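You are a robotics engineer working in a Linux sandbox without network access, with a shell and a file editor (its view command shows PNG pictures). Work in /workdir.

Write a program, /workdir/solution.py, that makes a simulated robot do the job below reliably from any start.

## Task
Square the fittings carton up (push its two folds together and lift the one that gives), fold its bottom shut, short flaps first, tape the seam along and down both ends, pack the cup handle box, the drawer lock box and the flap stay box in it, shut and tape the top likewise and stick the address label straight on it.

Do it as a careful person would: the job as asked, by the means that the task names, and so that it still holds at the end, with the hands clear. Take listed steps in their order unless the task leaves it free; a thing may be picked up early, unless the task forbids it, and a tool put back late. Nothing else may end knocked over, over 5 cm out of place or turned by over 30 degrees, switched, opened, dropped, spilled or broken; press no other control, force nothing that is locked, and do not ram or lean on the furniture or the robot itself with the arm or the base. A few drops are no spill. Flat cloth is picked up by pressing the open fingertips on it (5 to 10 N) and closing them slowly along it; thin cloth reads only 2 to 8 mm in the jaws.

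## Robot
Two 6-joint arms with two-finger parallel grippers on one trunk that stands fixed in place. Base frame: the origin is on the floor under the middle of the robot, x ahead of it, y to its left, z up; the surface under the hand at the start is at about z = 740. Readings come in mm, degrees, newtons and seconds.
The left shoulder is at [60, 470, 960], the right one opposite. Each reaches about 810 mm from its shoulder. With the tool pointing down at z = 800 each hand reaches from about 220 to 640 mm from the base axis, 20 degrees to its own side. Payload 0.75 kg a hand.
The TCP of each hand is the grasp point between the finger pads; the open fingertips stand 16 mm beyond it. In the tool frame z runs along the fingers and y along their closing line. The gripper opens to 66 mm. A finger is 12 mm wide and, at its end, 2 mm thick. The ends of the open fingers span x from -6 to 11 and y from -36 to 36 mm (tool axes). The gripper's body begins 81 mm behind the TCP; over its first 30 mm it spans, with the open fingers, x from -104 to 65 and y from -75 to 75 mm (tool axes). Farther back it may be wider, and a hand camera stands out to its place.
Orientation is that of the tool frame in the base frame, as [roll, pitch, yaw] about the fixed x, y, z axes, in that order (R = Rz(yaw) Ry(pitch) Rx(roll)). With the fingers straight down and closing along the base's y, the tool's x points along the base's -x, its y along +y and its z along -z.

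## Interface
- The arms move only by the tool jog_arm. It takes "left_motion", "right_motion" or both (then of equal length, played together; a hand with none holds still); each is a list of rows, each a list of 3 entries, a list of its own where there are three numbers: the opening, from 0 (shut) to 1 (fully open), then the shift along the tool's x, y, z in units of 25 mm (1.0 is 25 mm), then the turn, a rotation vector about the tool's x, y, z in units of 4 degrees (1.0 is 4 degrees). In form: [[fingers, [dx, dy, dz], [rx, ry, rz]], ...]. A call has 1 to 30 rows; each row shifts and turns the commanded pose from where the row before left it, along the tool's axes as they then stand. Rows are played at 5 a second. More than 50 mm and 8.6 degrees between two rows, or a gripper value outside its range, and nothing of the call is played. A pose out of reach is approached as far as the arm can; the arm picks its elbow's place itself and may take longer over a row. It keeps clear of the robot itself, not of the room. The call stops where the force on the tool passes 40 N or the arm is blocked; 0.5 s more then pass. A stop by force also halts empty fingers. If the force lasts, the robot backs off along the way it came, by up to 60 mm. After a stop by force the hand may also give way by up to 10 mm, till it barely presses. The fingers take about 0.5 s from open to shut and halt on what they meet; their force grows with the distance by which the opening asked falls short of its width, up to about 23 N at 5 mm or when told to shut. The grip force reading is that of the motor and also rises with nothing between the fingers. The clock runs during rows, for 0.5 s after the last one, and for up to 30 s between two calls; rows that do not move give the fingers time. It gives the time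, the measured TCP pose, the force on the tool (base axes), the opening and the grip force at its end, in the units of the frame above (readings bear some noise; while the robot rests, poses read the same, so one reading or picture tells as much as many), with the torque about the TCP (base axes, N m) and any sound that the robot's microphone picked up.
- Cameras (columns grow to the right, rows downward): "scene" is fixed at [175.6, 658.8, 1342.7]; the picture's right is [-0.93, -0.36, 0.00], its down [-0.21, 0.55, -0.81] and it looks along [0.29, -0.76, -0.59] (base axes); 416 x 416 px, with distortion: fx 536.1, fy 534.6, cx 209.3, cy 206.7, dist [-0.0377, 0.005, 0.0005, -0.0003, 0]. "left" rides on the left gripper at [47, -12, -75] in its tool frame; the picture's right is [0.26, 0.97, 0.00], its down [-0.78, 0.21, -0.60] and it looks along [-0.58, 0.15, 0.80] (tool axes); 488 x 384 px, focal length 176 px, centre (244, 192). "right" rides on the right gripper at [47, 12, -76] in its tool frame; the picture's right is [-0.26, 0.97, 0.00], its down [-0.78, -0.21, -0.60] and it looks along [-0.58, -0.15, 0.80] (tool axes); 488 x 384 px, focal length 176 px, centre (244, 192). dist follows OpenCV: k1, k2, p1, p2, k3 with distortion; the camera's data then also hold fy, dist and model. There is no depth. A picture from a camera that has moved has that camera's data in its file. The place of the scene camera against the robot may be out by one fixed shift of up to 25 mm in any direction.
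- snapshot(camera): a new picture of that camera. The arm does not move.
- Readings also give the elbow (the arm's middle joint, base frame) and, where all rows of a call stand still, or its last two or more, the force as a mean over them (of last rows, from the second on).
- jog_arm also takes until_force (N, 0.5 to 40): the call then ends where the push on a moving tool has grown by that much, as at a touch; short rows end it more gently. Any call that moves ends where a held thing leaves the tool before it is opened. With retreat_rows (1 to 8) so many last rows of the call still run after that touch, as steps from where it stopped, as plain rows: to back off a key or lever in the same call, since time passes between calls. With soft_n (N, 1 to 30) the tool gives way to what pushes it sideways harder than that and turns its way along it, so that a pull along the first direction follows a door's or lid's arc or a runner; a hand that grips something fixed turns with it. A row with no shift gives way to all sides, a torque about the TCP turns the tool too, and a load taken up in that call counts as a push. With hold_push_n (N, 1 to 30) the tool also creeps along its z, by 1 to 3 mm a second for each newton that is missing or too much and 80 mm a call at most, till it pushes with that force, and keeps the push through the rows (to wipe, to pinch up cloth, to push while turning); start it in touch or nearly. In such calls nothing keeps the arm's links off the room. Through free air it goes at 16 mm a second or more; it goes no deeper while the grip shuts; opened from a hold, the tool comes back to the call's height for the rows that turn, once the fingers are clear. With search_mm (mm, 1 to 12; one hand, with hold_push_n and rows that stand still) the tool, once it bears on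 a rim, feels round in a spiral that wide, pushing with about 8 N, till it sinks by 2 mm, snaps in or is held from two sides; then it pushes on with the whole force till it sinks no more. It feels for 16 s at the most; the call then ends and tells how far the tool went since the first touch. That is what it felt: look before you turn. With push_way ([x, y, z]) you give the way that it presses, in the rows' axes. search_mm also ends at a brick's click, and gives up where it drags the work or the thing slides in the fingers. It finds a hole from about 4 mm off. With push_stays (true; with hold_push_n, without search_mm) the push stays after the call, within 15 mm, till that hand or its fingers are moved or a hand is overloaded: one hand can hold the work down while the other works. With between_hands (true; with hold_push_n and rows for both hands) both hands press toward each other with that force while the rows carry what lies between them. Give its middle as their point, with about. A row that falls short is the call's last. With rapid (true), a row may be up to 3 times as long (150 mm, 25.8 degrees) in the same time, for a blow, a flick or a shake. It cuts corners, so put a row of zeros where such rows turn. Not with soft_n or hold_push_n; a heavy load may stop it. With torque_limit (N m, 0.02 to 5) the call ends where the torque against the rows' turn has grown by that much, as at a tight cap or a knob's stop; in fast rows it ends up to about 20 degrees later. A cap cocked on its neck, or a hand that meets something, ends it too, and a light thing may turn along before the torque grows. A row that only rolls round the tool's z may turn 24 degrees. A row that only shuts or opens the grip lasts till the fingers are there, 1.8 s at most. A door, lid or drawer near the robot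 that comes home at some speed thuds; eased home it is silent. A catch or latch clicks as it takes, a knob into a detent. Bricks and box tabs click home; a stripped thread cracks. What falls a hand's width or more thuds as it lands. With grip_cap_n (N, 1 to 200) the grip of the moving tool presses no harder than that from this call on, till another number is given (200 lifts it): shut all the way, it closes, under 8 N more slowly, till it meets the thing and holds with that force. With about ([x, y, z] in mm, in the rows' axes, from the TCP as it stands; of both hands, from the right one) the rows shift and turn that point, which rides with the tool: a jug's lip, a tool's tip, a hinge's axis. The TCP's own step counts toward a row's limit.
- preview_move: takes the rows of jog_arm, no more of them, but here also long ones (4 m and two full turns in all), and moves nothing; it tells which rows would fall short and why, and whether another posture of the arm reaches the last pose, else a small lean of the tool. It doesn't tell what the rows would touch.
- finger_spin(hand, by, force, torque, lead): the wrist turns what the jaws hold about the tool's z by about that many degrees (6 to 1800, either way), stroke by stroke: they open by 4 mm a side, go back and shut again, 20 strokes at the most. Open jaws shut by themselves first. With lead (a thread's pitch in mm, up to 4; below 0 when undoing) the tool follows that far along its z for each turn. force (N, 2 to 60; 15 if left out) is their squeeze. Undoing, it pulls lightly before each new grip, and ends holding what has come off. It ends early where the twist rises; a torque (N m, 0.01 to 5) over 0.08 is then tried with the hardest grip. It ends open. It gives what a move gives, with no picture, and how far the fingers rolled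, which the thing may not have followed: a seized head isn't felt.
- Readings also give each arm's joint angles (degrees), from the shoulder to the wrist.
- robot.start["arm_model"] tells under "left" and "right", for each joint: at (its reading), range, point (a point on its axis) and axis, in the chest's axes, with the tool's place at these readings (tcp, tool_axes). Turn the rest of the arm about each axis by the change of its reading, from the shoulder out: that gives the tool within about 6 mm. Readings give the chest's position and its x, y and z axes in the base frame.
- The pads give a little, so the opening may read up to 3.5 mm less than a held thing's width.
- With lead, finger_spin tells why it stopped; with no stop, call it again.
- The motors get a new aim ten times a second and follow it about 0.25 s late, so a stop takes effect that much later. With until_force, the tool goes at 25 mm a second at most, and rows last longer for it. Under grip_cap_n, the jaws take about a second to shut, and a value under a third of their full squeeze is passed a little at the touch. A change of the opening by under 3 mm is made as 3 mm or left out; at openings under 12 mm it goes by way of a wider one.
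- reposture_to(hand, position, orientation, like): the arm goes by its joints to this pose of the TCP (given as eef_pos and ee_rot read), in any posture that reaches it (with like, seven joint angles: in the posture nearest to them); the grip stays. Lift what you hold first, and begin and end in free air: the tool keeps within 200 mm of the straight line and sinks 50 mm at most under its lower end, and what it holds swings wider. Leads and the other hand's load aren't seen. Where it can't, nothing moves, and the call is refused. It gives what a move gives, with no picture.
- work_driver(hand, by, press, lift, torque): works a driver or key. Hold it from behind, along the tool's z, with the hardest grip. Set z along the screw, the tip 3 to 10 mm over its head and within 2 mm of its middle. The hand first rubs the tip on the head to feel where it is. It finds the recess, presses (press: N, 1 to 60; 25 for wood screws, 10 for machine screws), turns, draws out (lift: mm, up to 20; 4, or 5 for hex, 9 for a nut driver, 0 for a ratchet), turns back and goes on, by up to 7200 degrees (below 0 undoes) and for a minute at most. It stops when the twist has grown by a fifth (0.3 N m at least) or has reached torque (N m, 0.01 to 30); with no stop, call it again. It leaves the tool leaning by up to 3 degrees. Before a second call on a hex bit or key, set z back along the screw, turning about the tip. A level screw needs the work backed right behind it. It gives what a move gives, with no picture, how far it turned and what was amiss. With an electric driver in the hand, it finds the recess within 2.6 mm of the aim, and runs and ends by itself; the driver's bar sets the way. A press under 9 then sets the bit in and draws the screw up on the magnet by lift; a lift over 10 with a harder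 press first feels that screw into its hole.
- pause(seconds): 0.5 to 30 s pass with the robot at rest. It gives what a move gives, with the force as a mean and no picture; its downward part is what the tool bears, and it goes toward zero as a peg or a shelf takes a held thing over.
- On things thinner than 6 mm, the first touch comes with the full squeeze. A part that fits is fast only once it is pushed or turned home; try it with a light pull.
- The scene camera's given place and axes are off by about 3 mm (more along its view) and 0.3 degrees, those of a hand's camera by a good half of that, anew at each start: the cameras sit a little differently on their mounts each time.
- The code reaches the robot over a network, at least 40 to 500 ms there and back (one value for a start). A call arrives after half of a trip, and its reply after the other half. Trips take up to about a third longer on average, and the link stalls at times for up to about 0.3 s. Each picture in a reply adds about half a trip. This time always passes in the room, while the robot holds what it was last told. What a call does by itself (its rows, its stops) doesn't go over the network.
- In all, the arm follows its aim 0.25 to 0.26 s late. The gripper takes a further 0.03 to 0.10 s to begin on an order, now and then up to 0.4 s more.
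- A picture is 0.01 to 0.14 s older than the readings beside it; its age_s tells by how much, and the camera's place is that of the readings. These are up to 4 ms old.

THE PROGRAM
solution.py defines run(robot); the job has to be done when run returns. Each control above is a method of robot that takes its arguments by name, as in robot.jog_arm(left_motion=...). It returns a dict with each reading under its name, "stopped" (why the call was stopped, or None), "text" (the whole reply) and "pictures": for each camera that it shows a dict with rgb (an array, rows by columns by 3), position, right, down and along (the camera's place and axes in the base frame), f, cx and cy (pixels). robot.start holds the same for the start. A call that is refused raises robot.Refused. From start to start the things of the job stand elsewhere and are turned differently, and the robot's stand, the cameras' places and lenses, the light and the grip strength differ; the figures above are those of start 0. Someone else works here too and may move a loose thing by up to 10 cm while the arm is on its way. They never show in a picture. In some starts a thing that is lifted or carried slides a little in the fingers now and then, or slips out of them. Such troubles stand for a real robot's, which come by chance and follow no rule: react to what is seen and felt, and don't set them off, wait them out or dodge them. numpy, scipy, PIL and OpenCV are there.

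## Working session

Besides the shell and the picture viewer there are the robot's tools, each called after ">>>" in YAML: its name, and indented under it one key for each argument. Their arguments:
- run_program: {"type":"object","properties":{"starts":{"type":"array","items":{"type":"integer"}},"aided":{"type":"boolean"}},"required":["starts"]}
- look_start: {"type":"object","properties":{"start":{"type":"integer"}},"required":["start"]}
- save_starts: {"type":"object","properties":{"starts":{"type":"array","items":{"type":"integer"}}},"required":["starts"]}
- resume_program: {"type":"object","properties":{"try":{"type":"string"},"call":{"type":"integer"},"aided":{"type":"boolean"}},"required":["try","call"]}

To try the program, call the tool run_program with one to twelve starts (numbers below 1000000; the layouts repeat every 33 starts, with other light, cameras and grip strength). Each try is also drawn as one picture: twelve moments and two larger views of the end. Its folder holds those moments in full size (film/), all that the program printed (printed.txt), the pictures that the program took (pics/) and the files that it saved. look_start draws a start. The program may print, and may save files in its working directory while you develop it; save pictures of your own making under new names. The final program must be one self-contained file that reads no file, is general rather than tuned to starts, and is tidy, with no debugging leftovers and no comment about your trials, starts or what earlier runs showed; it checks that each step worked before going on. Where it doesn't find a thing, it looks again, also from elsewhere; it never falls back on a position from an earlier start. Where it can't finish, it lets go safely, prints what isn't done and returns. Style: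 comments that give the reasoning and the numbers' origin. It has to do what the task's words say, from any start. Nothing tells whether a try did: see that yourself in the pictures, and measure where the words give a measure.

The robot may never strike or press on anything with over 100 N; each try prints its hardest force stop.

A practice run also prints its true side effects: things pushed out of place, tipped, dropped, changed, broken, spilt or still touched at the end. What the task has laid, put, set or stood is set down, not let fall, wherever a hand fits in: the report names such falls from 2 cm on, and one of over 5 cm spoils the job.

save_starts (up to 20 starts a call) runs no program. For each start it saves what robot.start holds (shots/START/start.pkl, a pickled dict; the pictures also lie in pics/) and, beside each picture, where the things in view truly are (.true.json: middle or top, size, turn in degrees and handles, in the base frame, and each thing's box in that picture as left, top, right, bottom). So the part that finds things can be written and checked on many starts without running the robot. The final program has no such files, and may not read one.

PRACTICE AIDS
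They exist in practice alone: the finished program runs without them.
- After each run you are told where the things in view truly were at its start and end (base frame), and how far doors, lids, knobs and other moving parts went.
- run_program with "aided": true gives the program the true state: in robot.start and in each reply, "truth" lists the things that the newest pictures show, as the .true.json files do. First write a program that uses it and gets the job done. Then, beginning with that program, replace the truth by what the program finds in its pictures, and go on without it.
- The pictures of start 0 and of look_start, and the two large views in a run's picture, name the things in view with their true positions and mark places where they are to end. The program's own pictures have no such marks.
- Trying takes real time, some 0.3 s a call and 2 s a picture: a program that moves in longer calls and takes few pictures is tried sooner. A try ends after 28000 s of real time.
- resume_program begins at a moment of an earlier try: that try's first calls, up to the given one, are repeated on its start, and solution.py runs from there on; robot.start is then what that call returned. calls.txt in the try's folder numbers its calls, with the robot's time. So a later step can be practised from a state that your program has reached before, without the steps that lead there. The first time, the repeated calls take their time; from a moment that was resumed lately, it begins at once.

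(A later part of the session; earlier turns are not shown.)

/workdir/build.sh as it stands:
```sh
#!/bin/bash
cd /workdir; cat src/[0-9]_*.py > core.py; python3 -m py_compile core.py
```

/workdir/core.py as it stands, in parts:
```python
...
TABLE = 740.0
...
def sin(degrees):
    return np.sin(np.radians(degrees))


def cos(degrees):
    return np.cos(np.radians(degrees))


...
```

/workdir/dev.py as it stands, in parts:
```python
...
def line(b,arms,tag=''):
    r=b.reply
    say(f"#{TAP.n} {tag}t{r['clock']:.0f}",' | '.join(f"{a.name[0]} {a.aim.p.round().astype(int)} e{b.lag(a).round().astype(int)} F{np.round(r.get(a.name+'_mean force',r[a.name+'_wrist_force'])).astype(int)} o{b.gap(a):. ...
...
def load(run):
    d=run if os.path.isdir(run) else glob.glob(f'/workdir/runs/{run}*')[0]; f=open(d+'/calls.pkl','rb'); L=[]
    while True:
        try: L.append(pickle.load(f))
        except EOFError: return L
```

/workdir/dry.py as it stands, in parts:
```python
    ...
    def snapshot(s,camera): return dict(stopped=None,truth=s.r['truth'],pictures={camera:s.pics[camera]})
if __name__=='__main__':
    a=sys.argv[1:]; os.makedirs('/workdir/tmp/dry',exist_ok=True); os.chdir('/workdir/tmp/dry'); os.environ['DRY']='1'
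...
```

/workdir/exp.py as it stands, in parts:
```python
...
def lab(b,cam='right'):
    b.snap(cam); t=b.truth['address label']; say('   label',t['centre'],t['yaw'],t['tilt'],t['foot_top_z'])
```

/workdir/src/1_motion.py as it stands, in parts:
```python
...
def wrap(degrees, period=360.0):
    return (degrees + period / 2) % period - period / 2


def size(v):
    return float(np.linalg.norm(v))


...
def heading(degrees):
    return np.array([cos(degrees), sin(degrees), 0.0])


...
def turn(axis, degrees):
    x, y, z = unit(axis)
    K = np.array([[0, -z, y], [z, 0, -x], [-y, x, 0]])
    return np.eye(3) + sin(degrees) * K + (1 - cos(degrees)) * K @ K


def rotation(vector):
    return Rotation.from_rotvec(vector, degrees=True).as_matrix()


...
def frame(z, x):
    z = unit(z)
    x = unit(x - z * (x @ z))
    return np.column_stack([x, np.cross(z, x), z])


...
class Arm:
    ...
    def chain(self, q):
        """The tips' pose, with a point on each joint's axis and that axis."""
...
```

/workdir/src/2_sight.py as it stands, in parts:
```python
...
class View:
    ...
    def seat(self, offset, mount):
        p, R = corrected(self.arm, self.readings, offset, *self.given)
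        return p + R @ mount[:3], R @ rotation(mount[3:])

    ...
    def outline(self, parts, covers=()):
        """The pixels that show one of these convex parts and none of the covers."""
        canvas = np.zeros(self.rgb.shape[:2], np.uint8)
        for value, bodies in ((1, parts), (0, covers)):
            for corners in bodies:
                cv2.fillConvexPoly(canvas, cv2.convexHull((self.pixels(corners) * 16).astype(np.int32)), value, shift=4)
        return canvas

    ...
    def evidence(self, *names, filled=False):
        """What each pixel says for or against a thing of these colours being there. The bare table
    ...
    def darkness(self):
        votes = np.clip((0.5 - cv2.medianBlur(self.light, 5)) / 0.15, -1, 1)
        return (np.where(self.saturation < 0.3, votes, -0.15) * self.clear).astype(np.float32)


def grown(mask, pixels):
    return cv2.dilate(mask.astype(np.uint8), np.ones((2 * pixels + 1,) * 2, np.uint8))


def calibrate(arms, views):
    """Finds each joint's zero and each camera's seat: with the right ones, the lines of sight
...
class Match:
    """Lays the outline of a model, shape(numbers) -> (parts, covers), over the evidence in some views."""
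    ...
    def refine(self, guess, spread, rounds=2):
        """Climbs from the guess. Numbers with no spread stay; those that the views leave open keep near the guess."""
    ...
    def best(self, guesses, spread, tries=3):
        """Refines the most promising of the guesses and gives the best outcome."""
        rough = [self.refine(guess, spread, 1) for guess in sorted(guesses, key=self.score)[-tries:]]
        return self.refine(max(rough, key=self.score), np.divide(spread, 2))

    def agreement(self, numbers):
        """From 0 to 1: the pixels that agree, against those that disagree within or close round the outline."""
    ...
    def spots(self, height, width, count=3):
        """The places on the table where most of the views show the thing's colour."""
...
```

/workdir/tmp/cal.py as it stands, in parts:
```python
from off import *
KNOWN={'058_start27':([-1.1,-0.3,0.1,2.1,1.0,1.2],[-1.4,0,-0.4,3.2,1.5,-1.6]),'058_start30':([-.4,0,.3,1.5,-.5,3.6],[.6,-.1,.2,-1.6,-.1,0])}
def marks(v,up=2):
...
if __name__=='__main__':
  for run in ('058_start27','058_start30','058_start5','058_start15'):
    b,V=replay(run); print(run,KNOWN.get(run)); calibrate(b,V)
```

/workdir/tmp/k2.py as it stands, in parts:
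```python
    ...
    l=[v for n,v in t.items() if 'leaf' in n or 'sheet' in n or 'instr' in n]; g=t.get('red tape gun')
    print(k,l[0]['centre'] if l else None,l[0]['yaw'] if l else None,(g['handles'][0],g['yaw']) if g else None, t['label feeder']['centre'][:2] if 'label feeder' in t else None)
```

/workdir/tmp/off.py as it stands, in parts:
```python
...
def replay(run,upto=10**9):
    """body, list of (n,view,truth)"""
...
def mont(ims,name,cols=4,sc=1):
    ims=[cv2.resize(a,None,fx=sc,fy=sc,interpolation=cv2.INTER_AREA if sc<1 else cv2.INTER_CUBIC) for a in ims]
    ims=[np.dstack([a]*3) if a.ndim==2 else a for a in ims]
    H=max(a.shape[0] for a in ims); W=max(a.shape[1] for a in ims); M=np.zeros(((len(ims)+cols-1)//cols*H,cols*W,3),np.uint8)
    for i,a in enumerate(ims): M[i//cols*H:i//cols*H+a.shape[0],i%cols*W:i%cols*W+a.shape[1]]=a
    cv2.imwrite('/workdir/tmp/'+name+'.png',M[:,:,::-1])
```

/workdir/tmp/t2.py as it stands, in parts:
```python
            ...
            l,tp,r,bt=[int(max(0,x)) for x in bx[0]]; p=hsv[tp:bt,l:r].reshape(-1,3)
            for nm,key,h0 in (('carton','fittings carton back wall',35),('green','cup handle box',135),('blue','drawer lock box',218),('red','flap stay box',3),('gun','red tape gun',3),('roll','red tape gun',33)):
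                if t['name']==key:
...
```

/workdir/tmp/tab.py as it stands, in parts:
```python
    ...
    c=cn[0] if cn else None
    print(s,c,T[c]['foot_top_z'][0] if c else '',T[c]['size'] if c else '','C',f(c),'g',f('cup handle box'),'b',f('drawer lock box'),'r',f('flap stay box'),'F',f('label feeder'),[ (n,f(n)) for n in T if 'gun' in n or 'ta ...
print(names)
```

View /workdir/tmp/m.png

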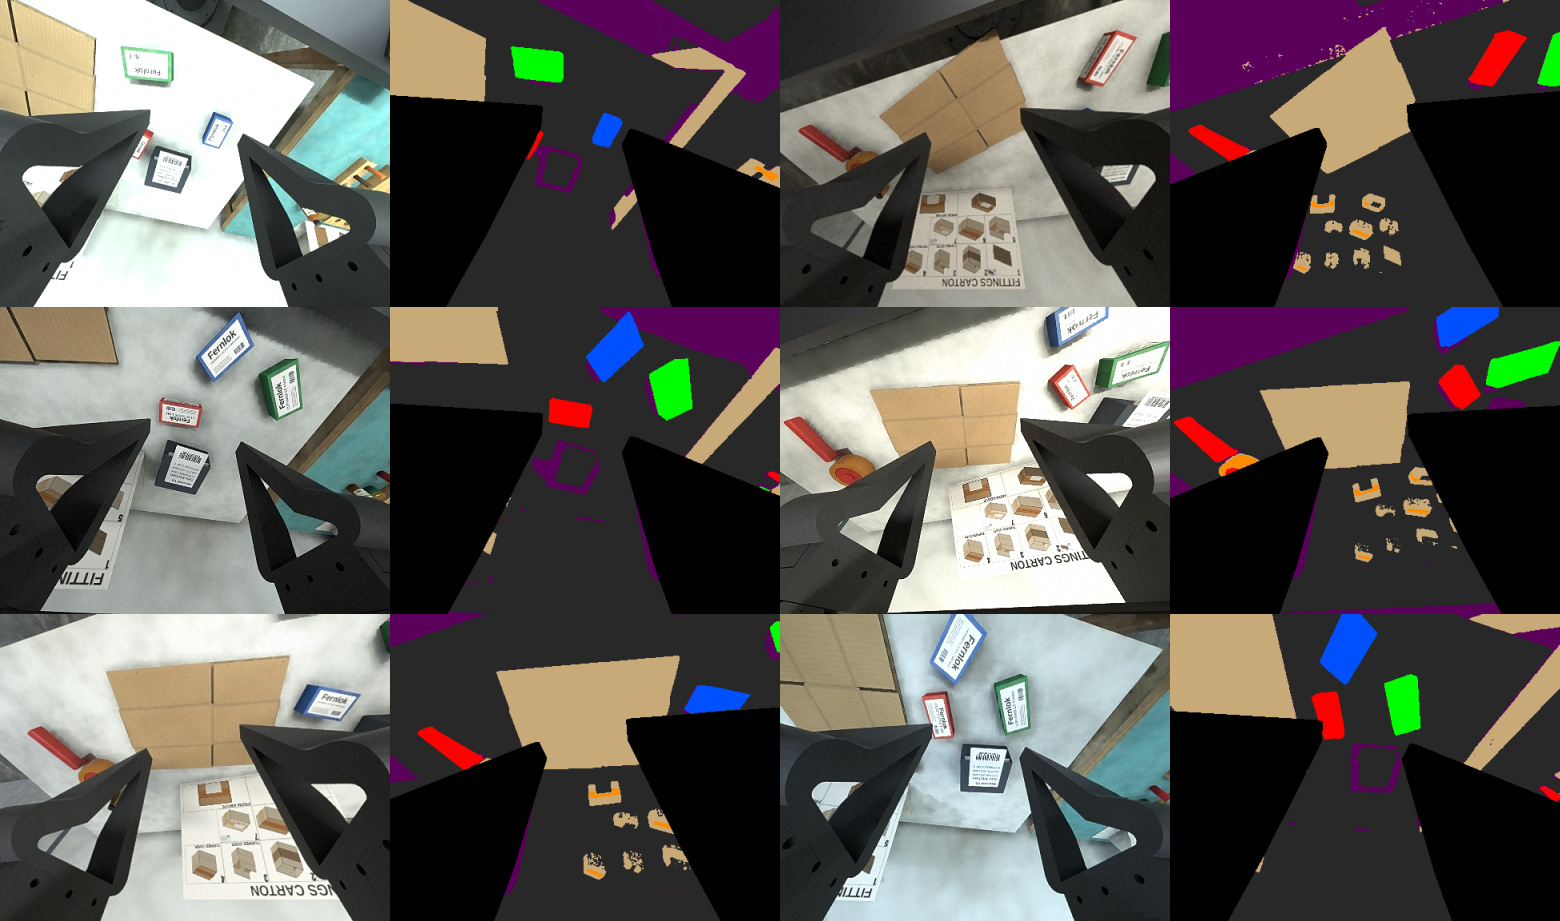

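```bash
cd /workdir; cat > src/3_things.py <<'E'


# ---------------------------------------------------------------- the things and their shapes

CORNERS = np.array(list(product((-0.5, 0.5), repeat=3)))
RING = np.array([(cos(a), sin(a), z) for a in range(0, 360, 15) for z in (-0.5, 0.5)])


def block(middle, sizes):
    return middle + CORNERS * sizes


def drum(middle, radius, height):
    return middle + RING * (radius, radius, height)


def placed(parts, p, R):
    return [p + corners @ R.T for corners in parts]


def on_table(parts, x, y, yaw):
    return placed(parts, np.array([x, y, TABLE]), turn(Z, yaw))
E
./build.sh; cd tmp; cat > t4.py <<'E'
from off import *
np.set_printoptions(precision=1)
BOX={'cup handle box':('green',(100,55,42)),'drawer lock box':('blue',(85,52,40)),'flap stay box':('red',(90,45,35))}
ims=[]
for run in ('058_start27','058_start30','058_start5','058_start15'):
    b,V=replay(run); t0=time.time(); print(run,calibrate(b.arms,V),'%.1fs'%(time.time()-t0)); T=V[-1].truth; V=V[2:]
    pickle.dump((b,V),open(run+'.pkl','wb'))
    for name,(col,sz) in BOX.items():
        t0=time.time(); m=Match(V,[v.evidence(col,filled=True) for v in V],lambda x:(on_table([block(Z*sz[2]/2,sz)],*x),))
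        x=m.best([(*xy,a) for xy in m.spots(20,60) for a in range(0,180,30)],(8,8,15)); t=T[name]
        print('  ',col,x[:2]-t['centre'][:2],'%.1f'%wrap(x[2]-t['yaw'],180),'ag %.2f'%m.agreement(x),'%.1fs'%(time.time()-t0))
    t0=time.time(); m=Match(V,[v.evidence('card') for v in V],lambda x:(on_table([block(Z*4,(x[3],x[4],8))],*x[:3]),))
    x=m.best([(*xy,a,372,252) for xy in m.spots(5,300,1) for a in range(0,180,15)],(20,20,8,3,3)); t=T['fittings carton']; c=np.array(t['centre'])+heading(t['yaw'])*75
    print('   flat',x[:2]-c[:2],'%.1f'%wrap(x[2]-t['yaw'],180),x[3:],'ag %.2f'%m.agreement(x),'%.1fs'%(time.time()-t0))
    t=T['red tape gun']; h=t['handles'][0]; print('   gun',t)
    gun=lambda x:(on_table([block(np.array([x[3],0,29]),x[4:7]),drum(np.array([x[7],x[8],29]),x[9],x[10])],*x[:3]),)
    m=Match(V,[v.evidence('red','tape') for v in V],gun); x=m.refine((h[0],h[1],t['yaw'],0,120,20,30,129,28,55,48),(0,0,0,5,5,3,3,3,3,3,3),3); x=m.refine(x,(0,0,0,5,5,3,3,3,3,3,3),3); print('   ',x[3:],m.agreement(x))
    t=T['label feeder']; print('   ',t,T['address label'])
    fd=lambda x:(on_table([block(Z*37.5,(120,118,75))],*x[:3]),on_table([block(np.array([0,-x[3],75]),(76,114,0))],*x[:3]))
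    m=Match(V,[v.darkness() for v in V],fd); x=m.refine((*t['centre'][:2],t['yaw'],26),(5,5,5,3)); print('   feeder',x-[*t['centre'][:2],t['yaw'],0],m.agreement(x))
    if run=='058_start27':
        for i in (2,4,6):
            a=V[i].rgb.copy(); c,_=cv2.findContours(V[i].outline(*fd(x)),cv2.RETR_LIST,1); a=(255*(a/255.)**0.6).astype(np.uint8); cv2.drawContours(a,c,-1,(255,0,255),1); ims.append(a)
mont(ims,'m',3,1.1)
E
python3 t4.py
```

```text
058_start27 1265 3.4s
   green [-2.4 -0.2] 0.3 ag 0.88 0.3s
   blue [-2.1  1.3] -0.5 ag 0.88 0.3s
   red [-1.6 -0. ] 0.3 ag 0.91 0.3s
   flat [-1.1 -0.4] 0.1 [366.5 255.1] ag 0.98 0.7s
   gun {'name': 'red tape gun', 'centre': [404.0, -566.0, 769.0], 'size': [307.0, 125.0, 58.0], 'yaw': 10.0, 'tilt': 0, 'foot_top_z': [740.0, 798.0], 'handles': [[315.0, -599.0, 769.0]]}
    [  2.4 129.9  18.   32.6 128.9  23.5  52.1  46.9] 0.9411844885163225
    {'name': 'label feeder', 'centre': [531.0, 140.0, 777.0], 'size': [120.0, 118.0, 75.0], 'yaw': -90.0, 'tilt': 0, 'foot_top_z': [740.0, 815.0]} {'name': 'address label', 'centre': [505.0, 140.0, 815.0], 'size': [76.0, 114.0, 0.0], 'yaw': -90.0, 'tilt': 0, 'foot_top_z': [814.0, 816.0]}
   feeder [ 3.3  0.  -1.  29.3] 0.79722477396896
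058_start30 1169 3.4s
   green [ 2. -2.] 0.2 ag 0.96 0.3s
   blue [ 2.8 -1.1] -0.9 ag 0.93 0.3s
   red [ 2.6 -1.3] 0.4 ag 0.82 0.3s
   flat [ 1.7 -1.6] 0.1 [365.3 251.6] ag 0.99 0.8s
   gun {'name': 'red tape gun', 'centre': [404.0, -566.0, 769.0], 'size': [307.0, 125.0, 58.0], 'yaw': 10.0, 'tilt': 0, 'foot_top_z': [740.0, 798.0], 'handles': [[315.0, -599.0, 769.0]]}
    [  6.8 127.   18.5  28.1 132.7  24.7  51.9  46.5] 0.9514611193660227
    {'name': 'label feeder', 'centre': [531.0, 140.0, 777.0], 'size': [120.0, 118.0, 75.0], 'yaw': -90.0, 'tilt': 0, 'foot_top_z': [740.0, 815.0]} {'name': 'address label', 'centre': [505.0, 140.0, 815.0], 'size': [76.0, 114.0, 0.0], 'yaw': -90.0, 'tilt': 0, 'foot_top_z': [814.0, 816.0]}
   feeder [ 3.8 -2.5 -1.2 28.2] 0.7813320970483697
058_start5 658 3.6s
   green [ 4.6 -0.5] -1.5 ag 0.90 0.4s
   blue [2.1 1. ] -3.6 ag 0.84 0.4s
   red [2.  1.1] -1.0 ag 0.93 0.4s
   flat [-8.1 -3.9] -1.3 [366.8 253.9] ag 0.97 0.6s
   gun {'name': 'red tape gun', 'centre': [407.0, -557.0, 769.0], 'size': [307.0, 125.0, 58.0], 'yaw': 11.0, 'tilt': 0, 'foot_top_z': [740.0, 798.0], 'handles': [[319.0, -592.0, 769.0]]}
    [ -1.  143.6  18.2  30.4 116.5  24.5  51.3  49.1] 0.9466539196940726
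    {'name': 'label feeder', 'centre': [476.0, 20.0, 777.0], 'size': [120.0, 118.0, 75.0], 'yaw': -95.0, 'tilt': 0, 'foot_top_z': [740.0, 815.0]} {'name': 'address label', 'centre': [450.0, 22.0, 815.0], 'size': [76.0, 114.0, 0.0], 'yaw': -95.0, 'tilt': 0, 'foot_top_z': [814.0, 816.0]}
   feeder [ 4.3 -1.  -0.1 26.9] 0.7666941068229142
058_start15 1331 4.2s
   green [ 2.9 -3.2] -1.1 ag 0.94 0.4s
   blue [ 2.8 -2.2] 1.1 ag 0.52 0.4s
   red [ 1.2 -1.3] -0.0 ag 0.85 0.3s
   flat [ 3.5 -4.1] 0.2 [369.8 252.9] ag 0.98 0.6s
   gun {'name': 'red tape gun', 'centre': [416.0, -633.0, 769.0], 'size': [307.0, 125.0, 58.0], 'yaw': 21.0, 'tilt': 0, 'foot_top_z': [740.0, 798.0], 'handles': [[334.0, -682.0, 769.0]]}
    [  4.8 126.8  17.5  30.1 129.2  22.8  50.6  49.7] 0.9457356802489546
    {'name': 'label feeder', 'centre': [473.0, 94.0, 777.0], 'size': [120.0, 118.0, 75.0], 'yaw': -98.0, 'tilt': 0, 'foot_top_z': [740.0, 815.0]} {'name': 'address label', 'centre': [447.0, 97.0, 815.0], 'size': [76.0, 114.0, 0.0], 'yaw': -98.0, 'tilt': 0, 'foot_top_z': [814.0, 816.0]}
   feeder [ 5.4 -5.2 -1.4 26.7] 0.7920059215396003
```

View /workdir/tmp/m.png

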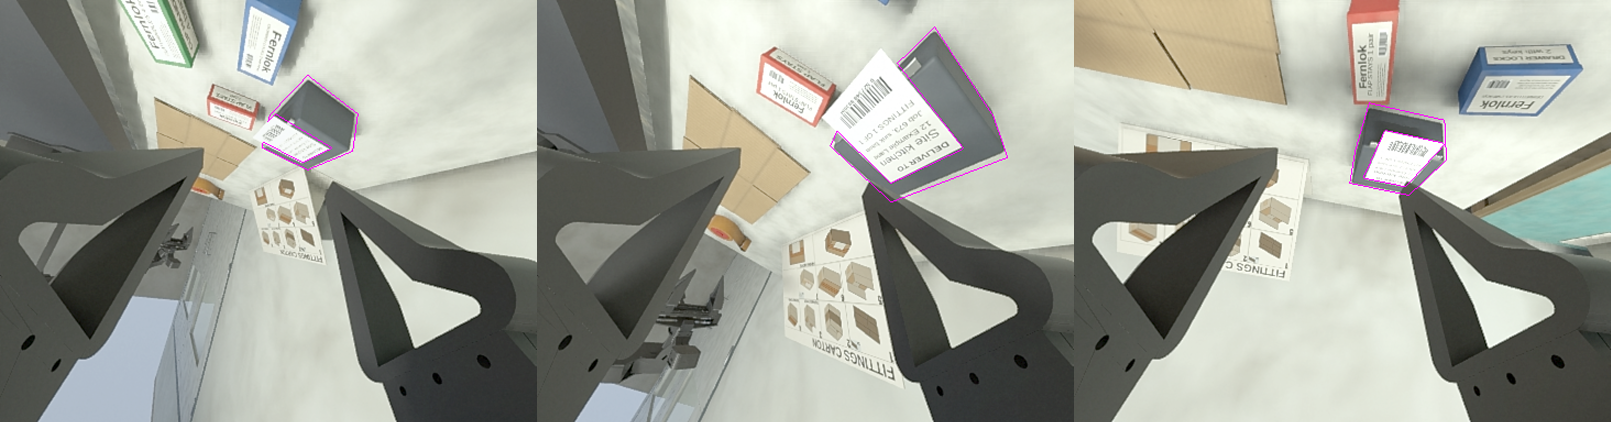

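```bash
cd /workdir/tmp; cat > cal.py <<'E'
from off import *
np.set_printoptions(precision=2)
BOX={'cup handle box':('green',(100,55,42)),'drawer lock box':('blue',(85,52,40)),'flap stay box':('red',(90,45,35))}
def marks(v,mode):
    grey=cv2.createCLAHE(2.0,(4,3)).apply(cv2.cvtColor(v.rgb,cv2.COLOR_RGB2GRAY)); out=[]
    for tilt in mode:
        Q=frame(X*sin(tilt)-Z*cos(tilt),-Y); f=200; N=720
        K=np.array([[v.f,0,v.centre[0]],[0,v.f,v.centre[1]],[0,0,1]]); Ki=np.array([[1/f,0,-N/2/f],[0,1/f,-N/2/f],[0,0,1]])
        M=v.R.T@Q@Ki; H=K@M
        im=cv2.warpPerspective(grey,H,(N,N),flags=cv2.INTER_CUBIC|cv2.WARP_INVERSE_MAP,borderMode=cv2.BORDER_REPLICATE)
        ok=cv2.warpPerspective(v.clear.astype(np.uint8),H,(N,N),flags=cv2.INTER_NEAREST|cv2.WARP_INVERSE_MAP)
        ok=1-grown(1-ok,4); g=np.indices((N,N)); ok[M[2,0]*g[1]+M[2,1]*g[0]+M[2,2]<=0]=0
        s=cv2.SIFT_create(2500,contrastThreshold=0.012,enable_precise_upscale=True)
        k=s.detect(im,ok); k=list({p.pt:p for p in k}.values())
        for p in k: p.angle=0
        k,d=s.compute(im,k)
        r=np.array([(*p.pt,1) for p in k])@M.T
        out.append((r/r[:,2:],np.sqrt(d/d.sum(1,keepdims=True))))
    return out
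def pairs_of(V,mode):
    F=[marks(v,mode) for v in V]; P=[]
    for i,j in combinations(range(len(V)),2):
        A=[];B=[]
        for (ra,da),(rb,db) in zip(F[i],F[j]):
            u=np.sqrt(np.maximum(2-2*da@db.T,0)); best,two=u.argmin(1),np.partition(u,1,axis=1)
            sure=(two[:,0]<.8*two[:,1])&(u.argmin(0)[best]==np.arange(len(best))); A.append(ra[sure]); B.append(rb[best[sure]])
        if size(V[i].p-V[j].p)>20: P.append((i,j,np.vstack(A),np.vstack(B)))
    return P
def weights(v):
    p,R,pts,ax=v.arm.chain(v.readings); sh,el,wr=pts[0],pts[2],pts[4]
    ms=((0.8,.3*sh+.7*el),(.75,(el+wr)/2),(1.05,wr+R[:,2]*66))
    first=[0,0,1,2,2,2]
    return np.array([9.81e-3*sum(m*(c-pts[k])@np.cross(ax[k],Z) for m,c in ms[first[k]:]) for k in range(6)])
def solve(b,V,P,flex=False):
    spread=np.array([[1,.3,.3,2.2,2,3],[1.3,1.3,1.8,.18,.18,.18]]); W=[weights(v) for v in V]; fs=np.array([0,.05,.08,.3,.3,0])*flex
    def seats(x):
        E=dict(zip(b.arms,x[:24].reshape(2,2,6)*spread)); return [v.seat(E[v.arm][0]+w*x[24:]*fs,E[v.arm][1]) for v,w in zip(V,W)]
    def misses(x):
        S=seats(x); out=[]
        for i,j,f,s in P:
            (p,Pm),(q,Q)=S[i],S[j]; a,c=f@Pm.T,s@Q.T; na,nb=np.cross(q-p,a),np.cross(q-p,c)
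            out.append(np.sum(a*nb,1)/(np.linalg.norm(np.hstack([nb@Pm[:,:2],na@Q[:,:2]]),axis=1)+1e-9))
        return np.concatenate(out)*176
    x=np.zeros(30)
    for sc in np.repeat([12,8,4,2,1,.6,.5],2):
        e=misses(x); J=np.column_stack([(misses(x+d)-e)/.02 for d in .02*np.eye(30)]); w=(1.5*sc*(1+(e/sc)**2))**-2
        H=J.T@(J*w[:,None])+np.eye(30); x-=np.linalg.solve(H,J.T@(w*e)+x)
    e=misses(x); cross=np.concatenate([[V[i].arm is not V[j].arm]*len(f) for i,j,f,s in P]).astype(bool); inl=abs(e)<1
    print('  n',len(e),'inl',inl.sum(),'cross',(inl&cross).sum(),'rms %.3f'%np.sqrt(np.mean(e[inl]**2)),'cost %.0f'%np.log1p((e/.5)**2).sum(),'flex',x[24:]*fs)
    for a,(o,m) in zip(b.arms,x[:24].reshape(2,2,6)*spread): print('  ',a.name,o,m)
    for v,s in zip(V,seats(x)): v.p,v.R=s
def check(b,V):
    T=V[-1].truth; out=[]
    VL=[v for v in V if v.arm is b.left]; VR=[v for v in V if v.arm is b.right]
    for name,(col,sz) in BOX.items():
        t=T[name]; m=Match(VL,[v.evidence(col,filled=True) for v in VL],lambda x:(on_table([block(Z*(sz[2]/2+x[3]),sz)],*x[:3]),))
        x=m.refine((*t['centre'][:2],t['yaw'],0),(5,5,4,4)); out.append((x[[0,1,3]]-[*t['centre'][:2],0]).round(1))
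    t=T['fittings carton']; c=np.array(t['centre'])+heading(t['yaw'])*75
    for W in (VL,VR):
        m=Match(W,[v.evidence('card') for v in W],lambda x:(on_table([block(Z*(4+x[3]),(369,252,8))],*x[:3]),)); x=m.refine((*c[:2],t['yaw'],0),(5,5,2,4)); out.append((x[[0,1,3,2]]-[*c[:2],0,t['yaw']]).round(1))
    print('   err',*out)
if __name__=='__main__':
  for run in ('058_start27','058_start30','058_start5','058_start15'):
    b,V=replay(run); print(run); t0=time.time(); P=pairs_of(V,(0,55)); print('  t %.1f'%(time.time()-t0))
    for flex in (0,1): solve(b,V,P,flex); check(b,V[2:])
E
python3 cal.py
```

```text
058_start27
  t 6.5
  n 7940 inl 4352 cross 860 rms 0.342 cost 29031 flex [0. 0. 0. 0. 0. 0.]
   left [-0.99 -0.76  0.45  2.08  1.09  1.25] [ 0.14  0.62  0.73 -0.08  0.01  0.  ]
   right [-1.04 -0.42 -0.2   3.22  1.56 -1.1 ] [-0.53 -1.46  1.36  0.08  0.03  0.03]
   err [-3.5  0.3  1. ] [-2.9  1.1  2.1] [-2.9  0.4  3.4] [ 1.1 -3.4  0.5  1.2] [-1.5  0.4  2.7 -0.4]
  n 7940 inl 4353 cross 860 rms 0.342 cost 29033 flex [ 0.   -0.01 -0.02 -0.02 -0.1   0.  ]
   left [-1.02 -0.6   0.45  2.1   1.13  1.25] [ 0.17  0.64  0.52 -0.09 -0.01 -0.01]
   right [-1.04 -0.29 -0.2   3.22  1.6  -1.1 ] [-0.7  -1.51  1.19  0.07  0.04  0.04]
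   err [-3.3 -0.1  0.7] [-2.9  1.2  1.9] [-2.6  0.3  4.3] [ 1.2 -2.7  1.1  1.6] [-1.4  0.   3.  -0.4]
058_start30
  t 8.2
  n 6511 inl 3436 cross 552 rms 0.346 cost 25191 flex [0. 0. 0. 0. 0. 0.]
   left [-0.47  0.07  0.24  1.49 -0.6   3.66] [-0.59  0.32 -1.52 -0.01  0.11  0.07]
   right [ 0.45  0.26 -0.02 -1.49 -0.13 -0.1 ] [-0.42 -0.81 -2.38  0.01  0.02  0.02]
   err [ 1.6 -1.3 -1.3] [ 2.1  0.1 -1. ] [ 1.5 -0.9 -0. ] [ 4.6 -5.5 -3.8  1.4] [ 0.7 -0.9 -0.6  0.4]
  n 6511 inl 3434 cross 552 rms 0.344 cost 25186 flex [ 0.    0.   -0.01  0.05 -0.13  0.  ]
   left [-0.44  0.    0.32  1.5  -0.6   3.69] [-0.56  0.24 -1.49 -0.02  0.1   0.06]
   right [ 0.48  0.2   0.07 -1.48 -0.12 -0.09] [-0.37 -0.76 -2.4   0.    0.01  0.02]
   err [ 1.1 -1.4 -1.7] [ 1.7  0.3 -1.9] [ 0.7 -1.2  0.7] [ 3.3 -4.6 -3.7  1.6] [ 0.8 -0.6 -1.4  0.2]
058_start5
  t 8.6
  n 5964 inl 2813 cross 682 rms 0.347 cost 25752 flex [0. 0. 0. 0. 0. 0.]
   left [ 0.81  0.02  0.19 -0.04 -1.08 -5.42] [-1.32 -0.82 -4.29 -0.12 -0.07  0.  ]
   right [-1.6   0.04 -0.15  1.91  4.04 -2.6 ] [-0.39  1.32  0.43 -0.03  0.06  0.05]
   err [ 0.9 -4.9  0.1] [-2.2 -4.9 -0.8] [-2.2 -0.7  3.3] [-10.6  -4.4   4.2  -0.1] [-7.3 -5.6  0.1 -1.4]
  n 5964 inl 2813 cross 682 rms 0.346 cost 25750 flex [ 0.   -0.   -0.    0.02 -0.07  0.  ]
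   left [ 0.81  0.06  0.18 -0.03 -1.07 -5.41] [-1.31 -0.79 -4.37 -0.12 -0.07 -0.  ]
   right [-1.6   0.07 -0.14  1.92  4.05 -2.59] [-0.43  1.3   0.42 -0.03  0.06  0.05]
   err [ 0.8 -4.8  0.1] [-2.3 -4.5 -0.5] [-2.4 -0.8  3.3] [-9.1 -5.5  3.  -0.3] [-7.2 -5.5  0.1 -1.4]
058_start15
  t 7.5
  n 6789 inl 3344 cross 508 rms 0.370 cost 28257 flex [0. 0. 0. 0. 0. 0.]
   left [-0.32 -0.33 -0.29  2.48 -1.3   2.86] [-0.34  1.85  0.71  0.08  0.05  0.03]
   right [-0.1  -0.   -0.08 -1.67  0.58  3.33] [ 0.15  0.32  3.35  0.07 -0.06 -0.03]
   err [ 4.  -2.8  0.1] [ 5.1 -5.1  1.7] [ 4.1 -7.6 -0.5] [ 2.5 -4.7  3.4  0.5] [ 3.1 -6.2  1.1  0.1]
  n 6789 inl 3341 cross 506 rms 0.370 cost 28259 flex [ 0.   -0.   -0.03  0.   -0.03  0.  ]
   left [-0.32 -0.29 -0.21  2.49 -1.28  2.86] [-0.34  1.84  0.67  0.08  0.04  0.02]
   right [-0.09  0.03  0.01 -1.67  0.61  3.33] [ 0.13  0.31  3.27  0.07 -0.07 -0.03]
   err [ 4.  -2.7  0.4] [ 6.7 -6.5  2.1] [ 4.  -6.5  1. ] [ 2.8 -5.   3.7  0.4] [ 3.  -6.2  1.5  0.1]
```

```bash
cd /workdir/tmp; cat > t5.py <<'E'
from cal import *
b,V=replay('058_start5'); P=pairs_of(V,(0,55)); solve(b,V,P); pickle.dump((b,V,P),open('s5.pkl','wb'))
print([ (v.n,v.fresh['fittings carton']['centre'],v.fresh['fittings carton']['yaw']) for v in V if 'fittings carton' in v.fresh][::4], b.reply['chest position'],b.reply['chest axes'])
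T=V[-1].truth; t=T['fittings carton']; c=np.array(t['centre'])+heading(t['yaw'])*75; ims=[]
for v in [V[i] for i in (3,5,7,11,4,8)]:
    a=v.rgb.copy()
    S=[on_table([block(Z*4,(372,252,8))],*c[:2],t['yaw'])]+[on_table([block(Z*sz[2]/2,sz)],*T[n]['centre'][:2],T[n]['yaw']) for n,(col,sz) in BOX.items()]
    h=T['red tape gun']; S.append(on_table([block(np.array([4,0,29]),(128,18,30)),drum(np.array([129,24,29]),52,48)],*h['handles'][0][:2],h['yaw']))
    for s in S: cv2.drawContours(a,cv2.findContours(v.outline(s),cv2.RETR_LIST,1)[0],-1,(255,0,255),1)
    ims.append(a[:260])
mont(ims,'m',3,1.1)
E
python3 t5.py
```

```text
  n 5964 inl 2813 cross 682 rms 0.347 cost 25752 flex [0. 0. 0. 0. 0. 0.]
   left [ 0.81  0.02  0.19 -0.04 -1.08 -5.42] [-1.32 -0.82 -4.29 -0.12 -0.07  0.  ]
   right [-1.6   0.04 -0.15  1.91  4.04 -2.6 ] [-0.39  1.32  0.43 -0.03  0.06  0.05]
[(0, [405.0, -193.0, 742.0], -90.0), (11, [405.0, -193.0, 742.0], -90.0)] [0.1, -0.1, 959.9] [[1.0, 0.0, 0.0], [0.0, 1.0, 0.0], [0.0, 0.0, 1.0]]
```

View /workdir/tmp/m.png

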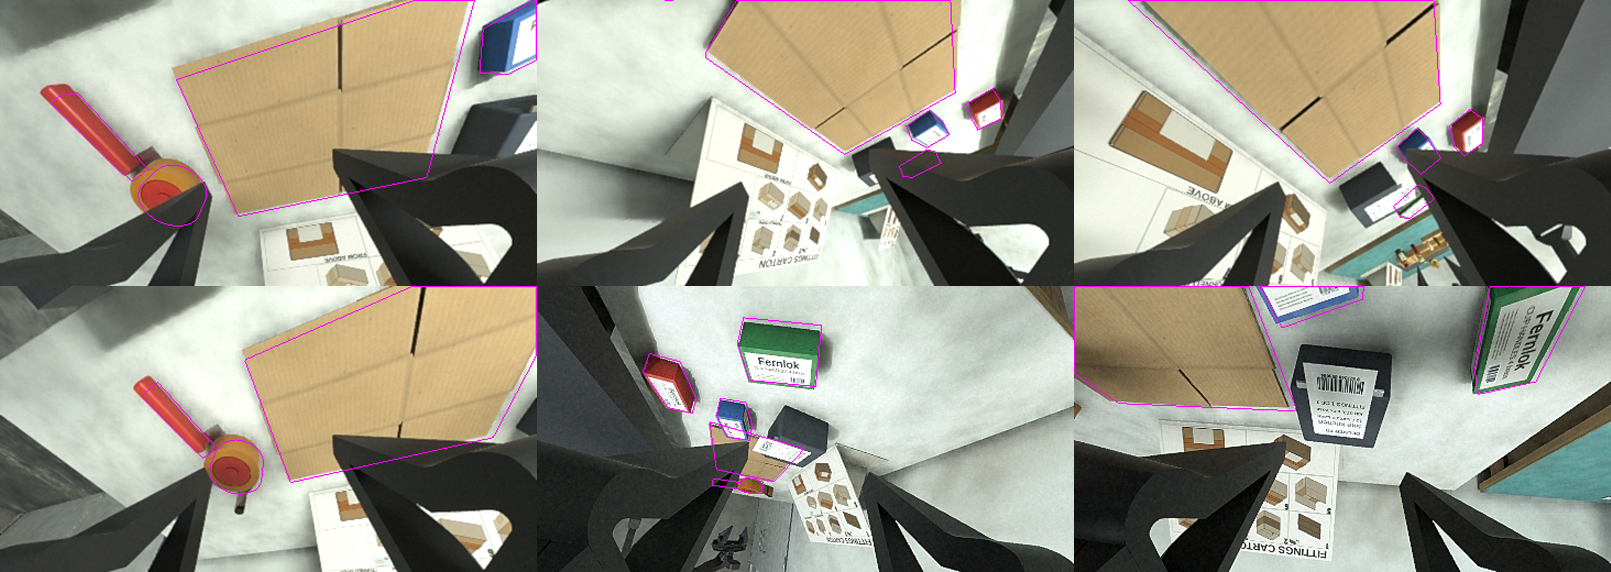

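```bash
cd /workdir/tmp; cat > t6.py <<'E'
from cal import *
def solve2(b,V,P,ex):
    spread=np.array([[1,.3,.3,2.2,2,3],[1.3,1.3,1.8,.18,.18,.18],np.array([5,5,5,.3,.3,0])*ex[0],[.01*ex[1],2*ex[2],2*ex[2],0,0,0]])
    N=48
    def misses(x,keep=False):
        E=dict(zip(b.arms,x.reshape(2,4,6)*spread)); S=[]
        for v in V:
            e=E[v.arm]; p,R=v.seat(e[0],e[1]); Q=rotation(e[2,3:]); S.append((v.arm.shoulder+e[2,:3]+Q@(p-v.arm.shoulder),Q@R))
        out=[]
        fix=lambda r,e:(r+[e[3,1]/176,e[3,2]/176,0])*[1+e[3,0],1+e[3,0],1]
        for i,j,f,s in P:
            (p,Pm),(q,Q)=S[i],S[j]; a,c=fix(f,E[V[i].arm])@Pm.T,fix(s,E[V[j].arm])@Q.T; na,nb=np.cross(q-p,a),np.cross(q-p,c)
            out.append(np.sum(a*nb,1)/(np.linalg.norm(np.hstack([nb@Pm[:,:2],na@Q[:,:2]]),axis=1)+1e-9))
        if keep:
            for v,s in zip(V,S): v.p,v.R=s
        return np.concatenate(out)*176
    x=np.zeros(N)
    for sc in np.repeat([12,8,4,2,1,.6,.5,.5],2):
        e=misses(x); J=np.column_stack([(misses(x+d)-e)/.02 if spread.flat[k%24] else 0*e for k,d in enumerate(.02*np.eye(N))]); w=(1.5*sc*(1+(e/sc)**2))**-2
        H=J.T@(J*w[:,None])+np.eye(N); x-=np.linalg.solve(H,J.T@(w*e)+x)
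    e=misses(x,True); inl=abs(e)<1
    print(ex,'inl',inl.sum(),'rms %.3f'%np.sqrt(np.mean(e[inl]**2)),'cost %.0f'%np.log1p((e/.5)**2).sum())
    for a,o in zip(b.arms,x.reshape(2,4,6)*spread): print('  ',a.name,o[0],o[1,:3],o[2,:5],o[3,:3]*[100,1,1])
    check(b,V[2:])
b,V,P=pickle.load(open('s5.pkl','rb'))
for ex in ((0,0,0),(1,0,0),(0,1,0),(0,0,1)): solve2(b,V,P,ex)
E
python3 t6.py; python3 -c "
import pickle
for s in (0,5,27): print(pickle.load(open(f'/workdir/shots/{s}/start.pkl','rb'))['arm_model']['right']['joints'][0] if 0 else str(pickle.load(open(f'/workdir/shots/{s}/start.pkl','rb'))['arm_model']['right'])[:260])"
```

```text
(0, 0, 0) inl 2813 rms 0.347 cost 25752
   left [ 0.81  0.02  0.19 -0.04 -1.08 -5.42] [-1.33 -0.84 -4.33] [0. 0. 0. 0. 0.] [0. 0. 0.]
   right [-1.61  0.04 -0.15  1.91  4.04 -2.6 ] [-0.38  1.34  0.43] [0. 0. 0. 0. 0.] [0. 0. 0.]
   err [ 0.9 -4.8 -0.2] [-2.4 -4.6 -0.8] [-2.2 -0.6  3.3] [-9.3 -5.2  3.3 -0.5] [-7.  -5.6 -0.1 -1.3]
(1, 0, 0) inl 2813 rms 0.341 cost 25724
   left [ 0.63  0.02  0.14 -0.04 -1.05 -5.43] [-1.32 -0.63 -4.43] [-2.55  2.02 -0.76 -0.13  0.05] [0. 0. 0.]
   right [-1.05  0.13 -0.1   1.9   4.   -2.58] [-0.42  1.19  0.44] [ 2.56 -2.02  0.75  0.18 -0.05] [0. 0. 0.]
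   err [-0.8 -2.2  0. ] [-3.3 -2.2  0.1] [-3.6  1.5  3.6] [-8.6 -3.1  3.6 -0.2] [-6.8 -3.9  1.  -0.9]
(0, 1, 0) inl 2812 rms 0.346 cost 25755
   left [ 0.8   0.05  0.18 -0.04 -1.05 -5.41] [-1.29 -0.47 -3.  ] [0. 0. 0. 0. 0.] [0.6 0.  0. ]
   right [-1.56  0.04 -0.16  1.91  4.04 -2.62] [-0.47  1.31 -0.37] [0. 0. 0. 0. 0.] [-0.28  0.    0.  ]
   err [ 1.4 -5.1  0.1] [-1.5 -3.9 -0.6] [-1.2  0.1  3.4] [-6.7 -6.   1.5 -0.6] [-7.7 -5.3  0.8 -1.3]
(0, 0, 1) inl 2811 rms 0.344 cost 25742
   left [ 0.82 -0.01  0.19 -0.04 -1.07 -5.42] [-0.87 -1.25 -4.29] [0. 0. 0. 0. 0.] [ 0.   -0.4   0.27]
   right [-1.56 -0.02 -0.14  1.91  4.06 -2.6 ] [-0.72  0.99  0.5 ] [0. 0. 0. 0. 0.] [0.   0.22 0.24]
   err [ 0.8 -4.2 -0.1] [-2.7 -4.2 -0.9] [-2.8 -0.7  1.7] [-8.3 -5.6  2.3 -0.4] [-7.4 -5.7  0.3 -1.3]
{'at': [39.78, 3.79, 0.0, 84.6, -0.01, 92.51, 39.58], 'range': [[-175.0, 175.0], [-104.0, 70.0], [0.0, 0.0], [2.0, 178.0], [-175.0, 175.0], [-105.0, 126.0], [-175.0, 175.0]], 'point': [[60.0, -470.0, -48.0], [60.0, -470.0, 0.0], [60.0, -470.0, 0.0], [120.9, -4
{'at': [27.94, 15.92, 0.0, 84.42, -0.06, 80.59, 27.73], 'range': [[-175.0, 175.0], [-104.0, 70.0], [0.0, 0.0], [2.0, 178.0], [-175.0, 175.0], [-105.0, 126.0], [-175.0, 175.0]], 'point': [[60.0, -470.0, -48.0], [60.0, -470.0, 0.0], [60.0, -470.0, 0.0], [183.3, 
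{'at': [40.42, 6.19, 0.0, 82.61, -0.06, 92.04, 40.29], 'range': [[-175.0, 175.0], [-104.0, 70.0], [0.0, 0.0], [2.0, 178.0], [-175.0, 175.0], [-105.0, 126.0], [-175.0, 175.0]], 'point': [[60.0, -470.0, -48.1], [60.0, -470.0, 0.0], [60.0, -470.0, 0.0], [129.7, -
```

```bash
cd /workdir/tmp; cat > t7.py <<'E'
from cal import *
b,V,P=pickle.load(open('s5.pkl','rb'))
solve(b,V,P)
import matplotlib; matplotlib.use('Agg'); import matplotlib.pyplot as plt
fig,ax=plt.subplots(1,3,figsize=(15,5.5))
for i,j,f,s in P:
    p,q=V[i].p,V[j].p; a,c=f@V[i].R.T,s@V[j].R.T; na,nb=np.cross(q-p,a),np.cross(q-p,c)
    e=np.sum(a*nb,1)/(np.linalg.norm(np.hstack([nb@V[i].R[:,:2],na@V[j].R[:,:2]]),axis=1)+1e-9)*176; k=abs(e)<1
    n=np.cross(a,c); t=np.sum(np.cross(q-p,c)*n,1)/np.sum(n*n,1); X3=(p+a*t[:,None])[k]
    col='g' if V[i].arm is not V[j].arm else 'b' if V[i].arm is b.left else 'r'
    if k.sum()>25 and col=='g': print(i,j,k.sum(),len(k),'%.2f'%e[k].mean(),end='; ')
    ax[0].plot(X3[:,0],X3[:,1],col+'.',ms=2); ax[1].plot(X3[:,0],X3[:,2],col+'.',ms=2); m=X3[:,0]<560; ax[2].plot(X3[m,1],X3[m,2],col+'.',ms=2)
ax[0].axis([100,1000,-800,700]); ax[1].axis([100,1000,700,1050]); ax[2].axis([-700,500,720,830]); [a.grid() for a in ax]; plt.tight_layout(); plt.savefig('m.png',dpi=95)
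E
python3 t7.py
```

```text
  n 5964 inl 2813 cross 682 rms 0.347 cost 25752 flex [0. 0. 0. 0. 0. 0.]
   left [ 0.81  0.02  0.19 -0.04 -1.08 -5.42] [-1.32 -0.82 -4.29 -0.12 -0.07  0.  ]
   right [-1.6   0.04 -0.15  1.91  4.04 -2.6 ] [-0.39  1.32  0.43 -0.03  0.06  0.05]Traceback (most recent call last):
  File "/workdir/tmp/t7.py", line 4, in <module>
    import matplotlib; matplotlib.use('Agg'); import matplotlib.pyplot as plt
    ^^^^^^^^^^^^^^^^^
ModuleNotFoundError: No module named 'matplotlib'
```

View /workdir/tmp/m.png

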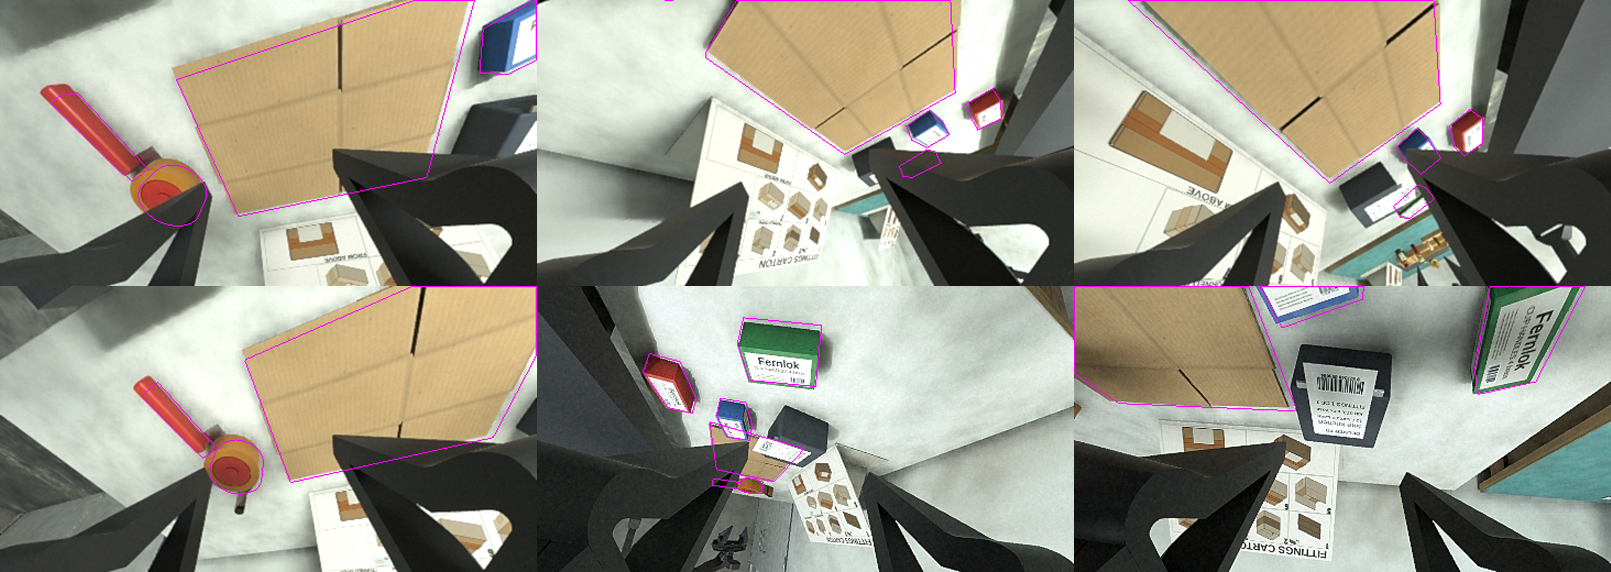

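```bash
cd /workdir/tmp; cat > t7.py <<'E'
from cal import *
b,V,P=pickle.load(open('s5.pkl','rb'))
solve(b,V,P)
A=np.full((450,750,3),255,np.uint8); B=np.full((450,750,3),255,np.uint8)
for z in (740,775,780,815): cv2.line(B,(0,int((830-z)*4)),(750,int((830-z)*4)),(200,200,200))
for i,j,f,s in P:
    p,q=V[i].p,V[j].p; a,c=f@V[i].R.T,s@V[j].R.T; na,nb=np.cross(q-p,a),np.cross(q-p,c)
    e=np.sum(a*nb,1)/(np.linalg.norm(np.hstack([nb@V[i].R[:,:2],na@V[j].R[:,:2]]),axis=1)+1e-9)*176; k=abs(e)<1
    n=np.cross(a,c); t=np.sum(np.cross(q-p,c)*n,1)/np.sum(n*n,1); X3=(p+a*t[:,None])[k]
    col=(0,160,0) if V[i].arm is not V[j].arm else (0,0,255) if V[i].arm is b.left else (255,0,0)
    if k.sum()>25 and col[1]: print(i,j,k.sum(),len(k),'%.2f'%e[k].mean(),end='; ')
    for x,y,z in np.clip(X3,-3000,3000):
        cv2.circle(A,(int((700-y)/2),int((1000-x)/2)),1,col,-1)
        if x<560: cv2.circle(B,(int((700-y)/2),int((830-z)*4)),1,col,-1)
mont([A,B],'m',2)
E
python3 t7.py
```

```text
  n 5964 inl 2813 cross 682 rms 0.347 cost 25752 flex [0. 0. 0. 0. 0. 0.]
   left [ 0.81  0.02  0.19 -0.04 -1.08 -5.42] [-1.32 -0.82 -4.29 -0.12 -0.07  0.  ]
   right [-1.6   0.04 -0.15  1.91  4.04 -2.6 ] [-0.39  1.32  0.43 -0.03  0.06  0.05]
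0 6 29 64 -0.06; 3 6 36 78 -0.03; 4 5 55 90 0.05; 4 7 53 83 0.07; 4 9 42 69 -0.02; 5 6 78 112 -0.02; 6 7 44 84 0.04; 6 9 94 127 -0.05; 6 13 26 77 0.02; 7 8 33 65 0.12; 8 9 40 62 -0.00; 
```

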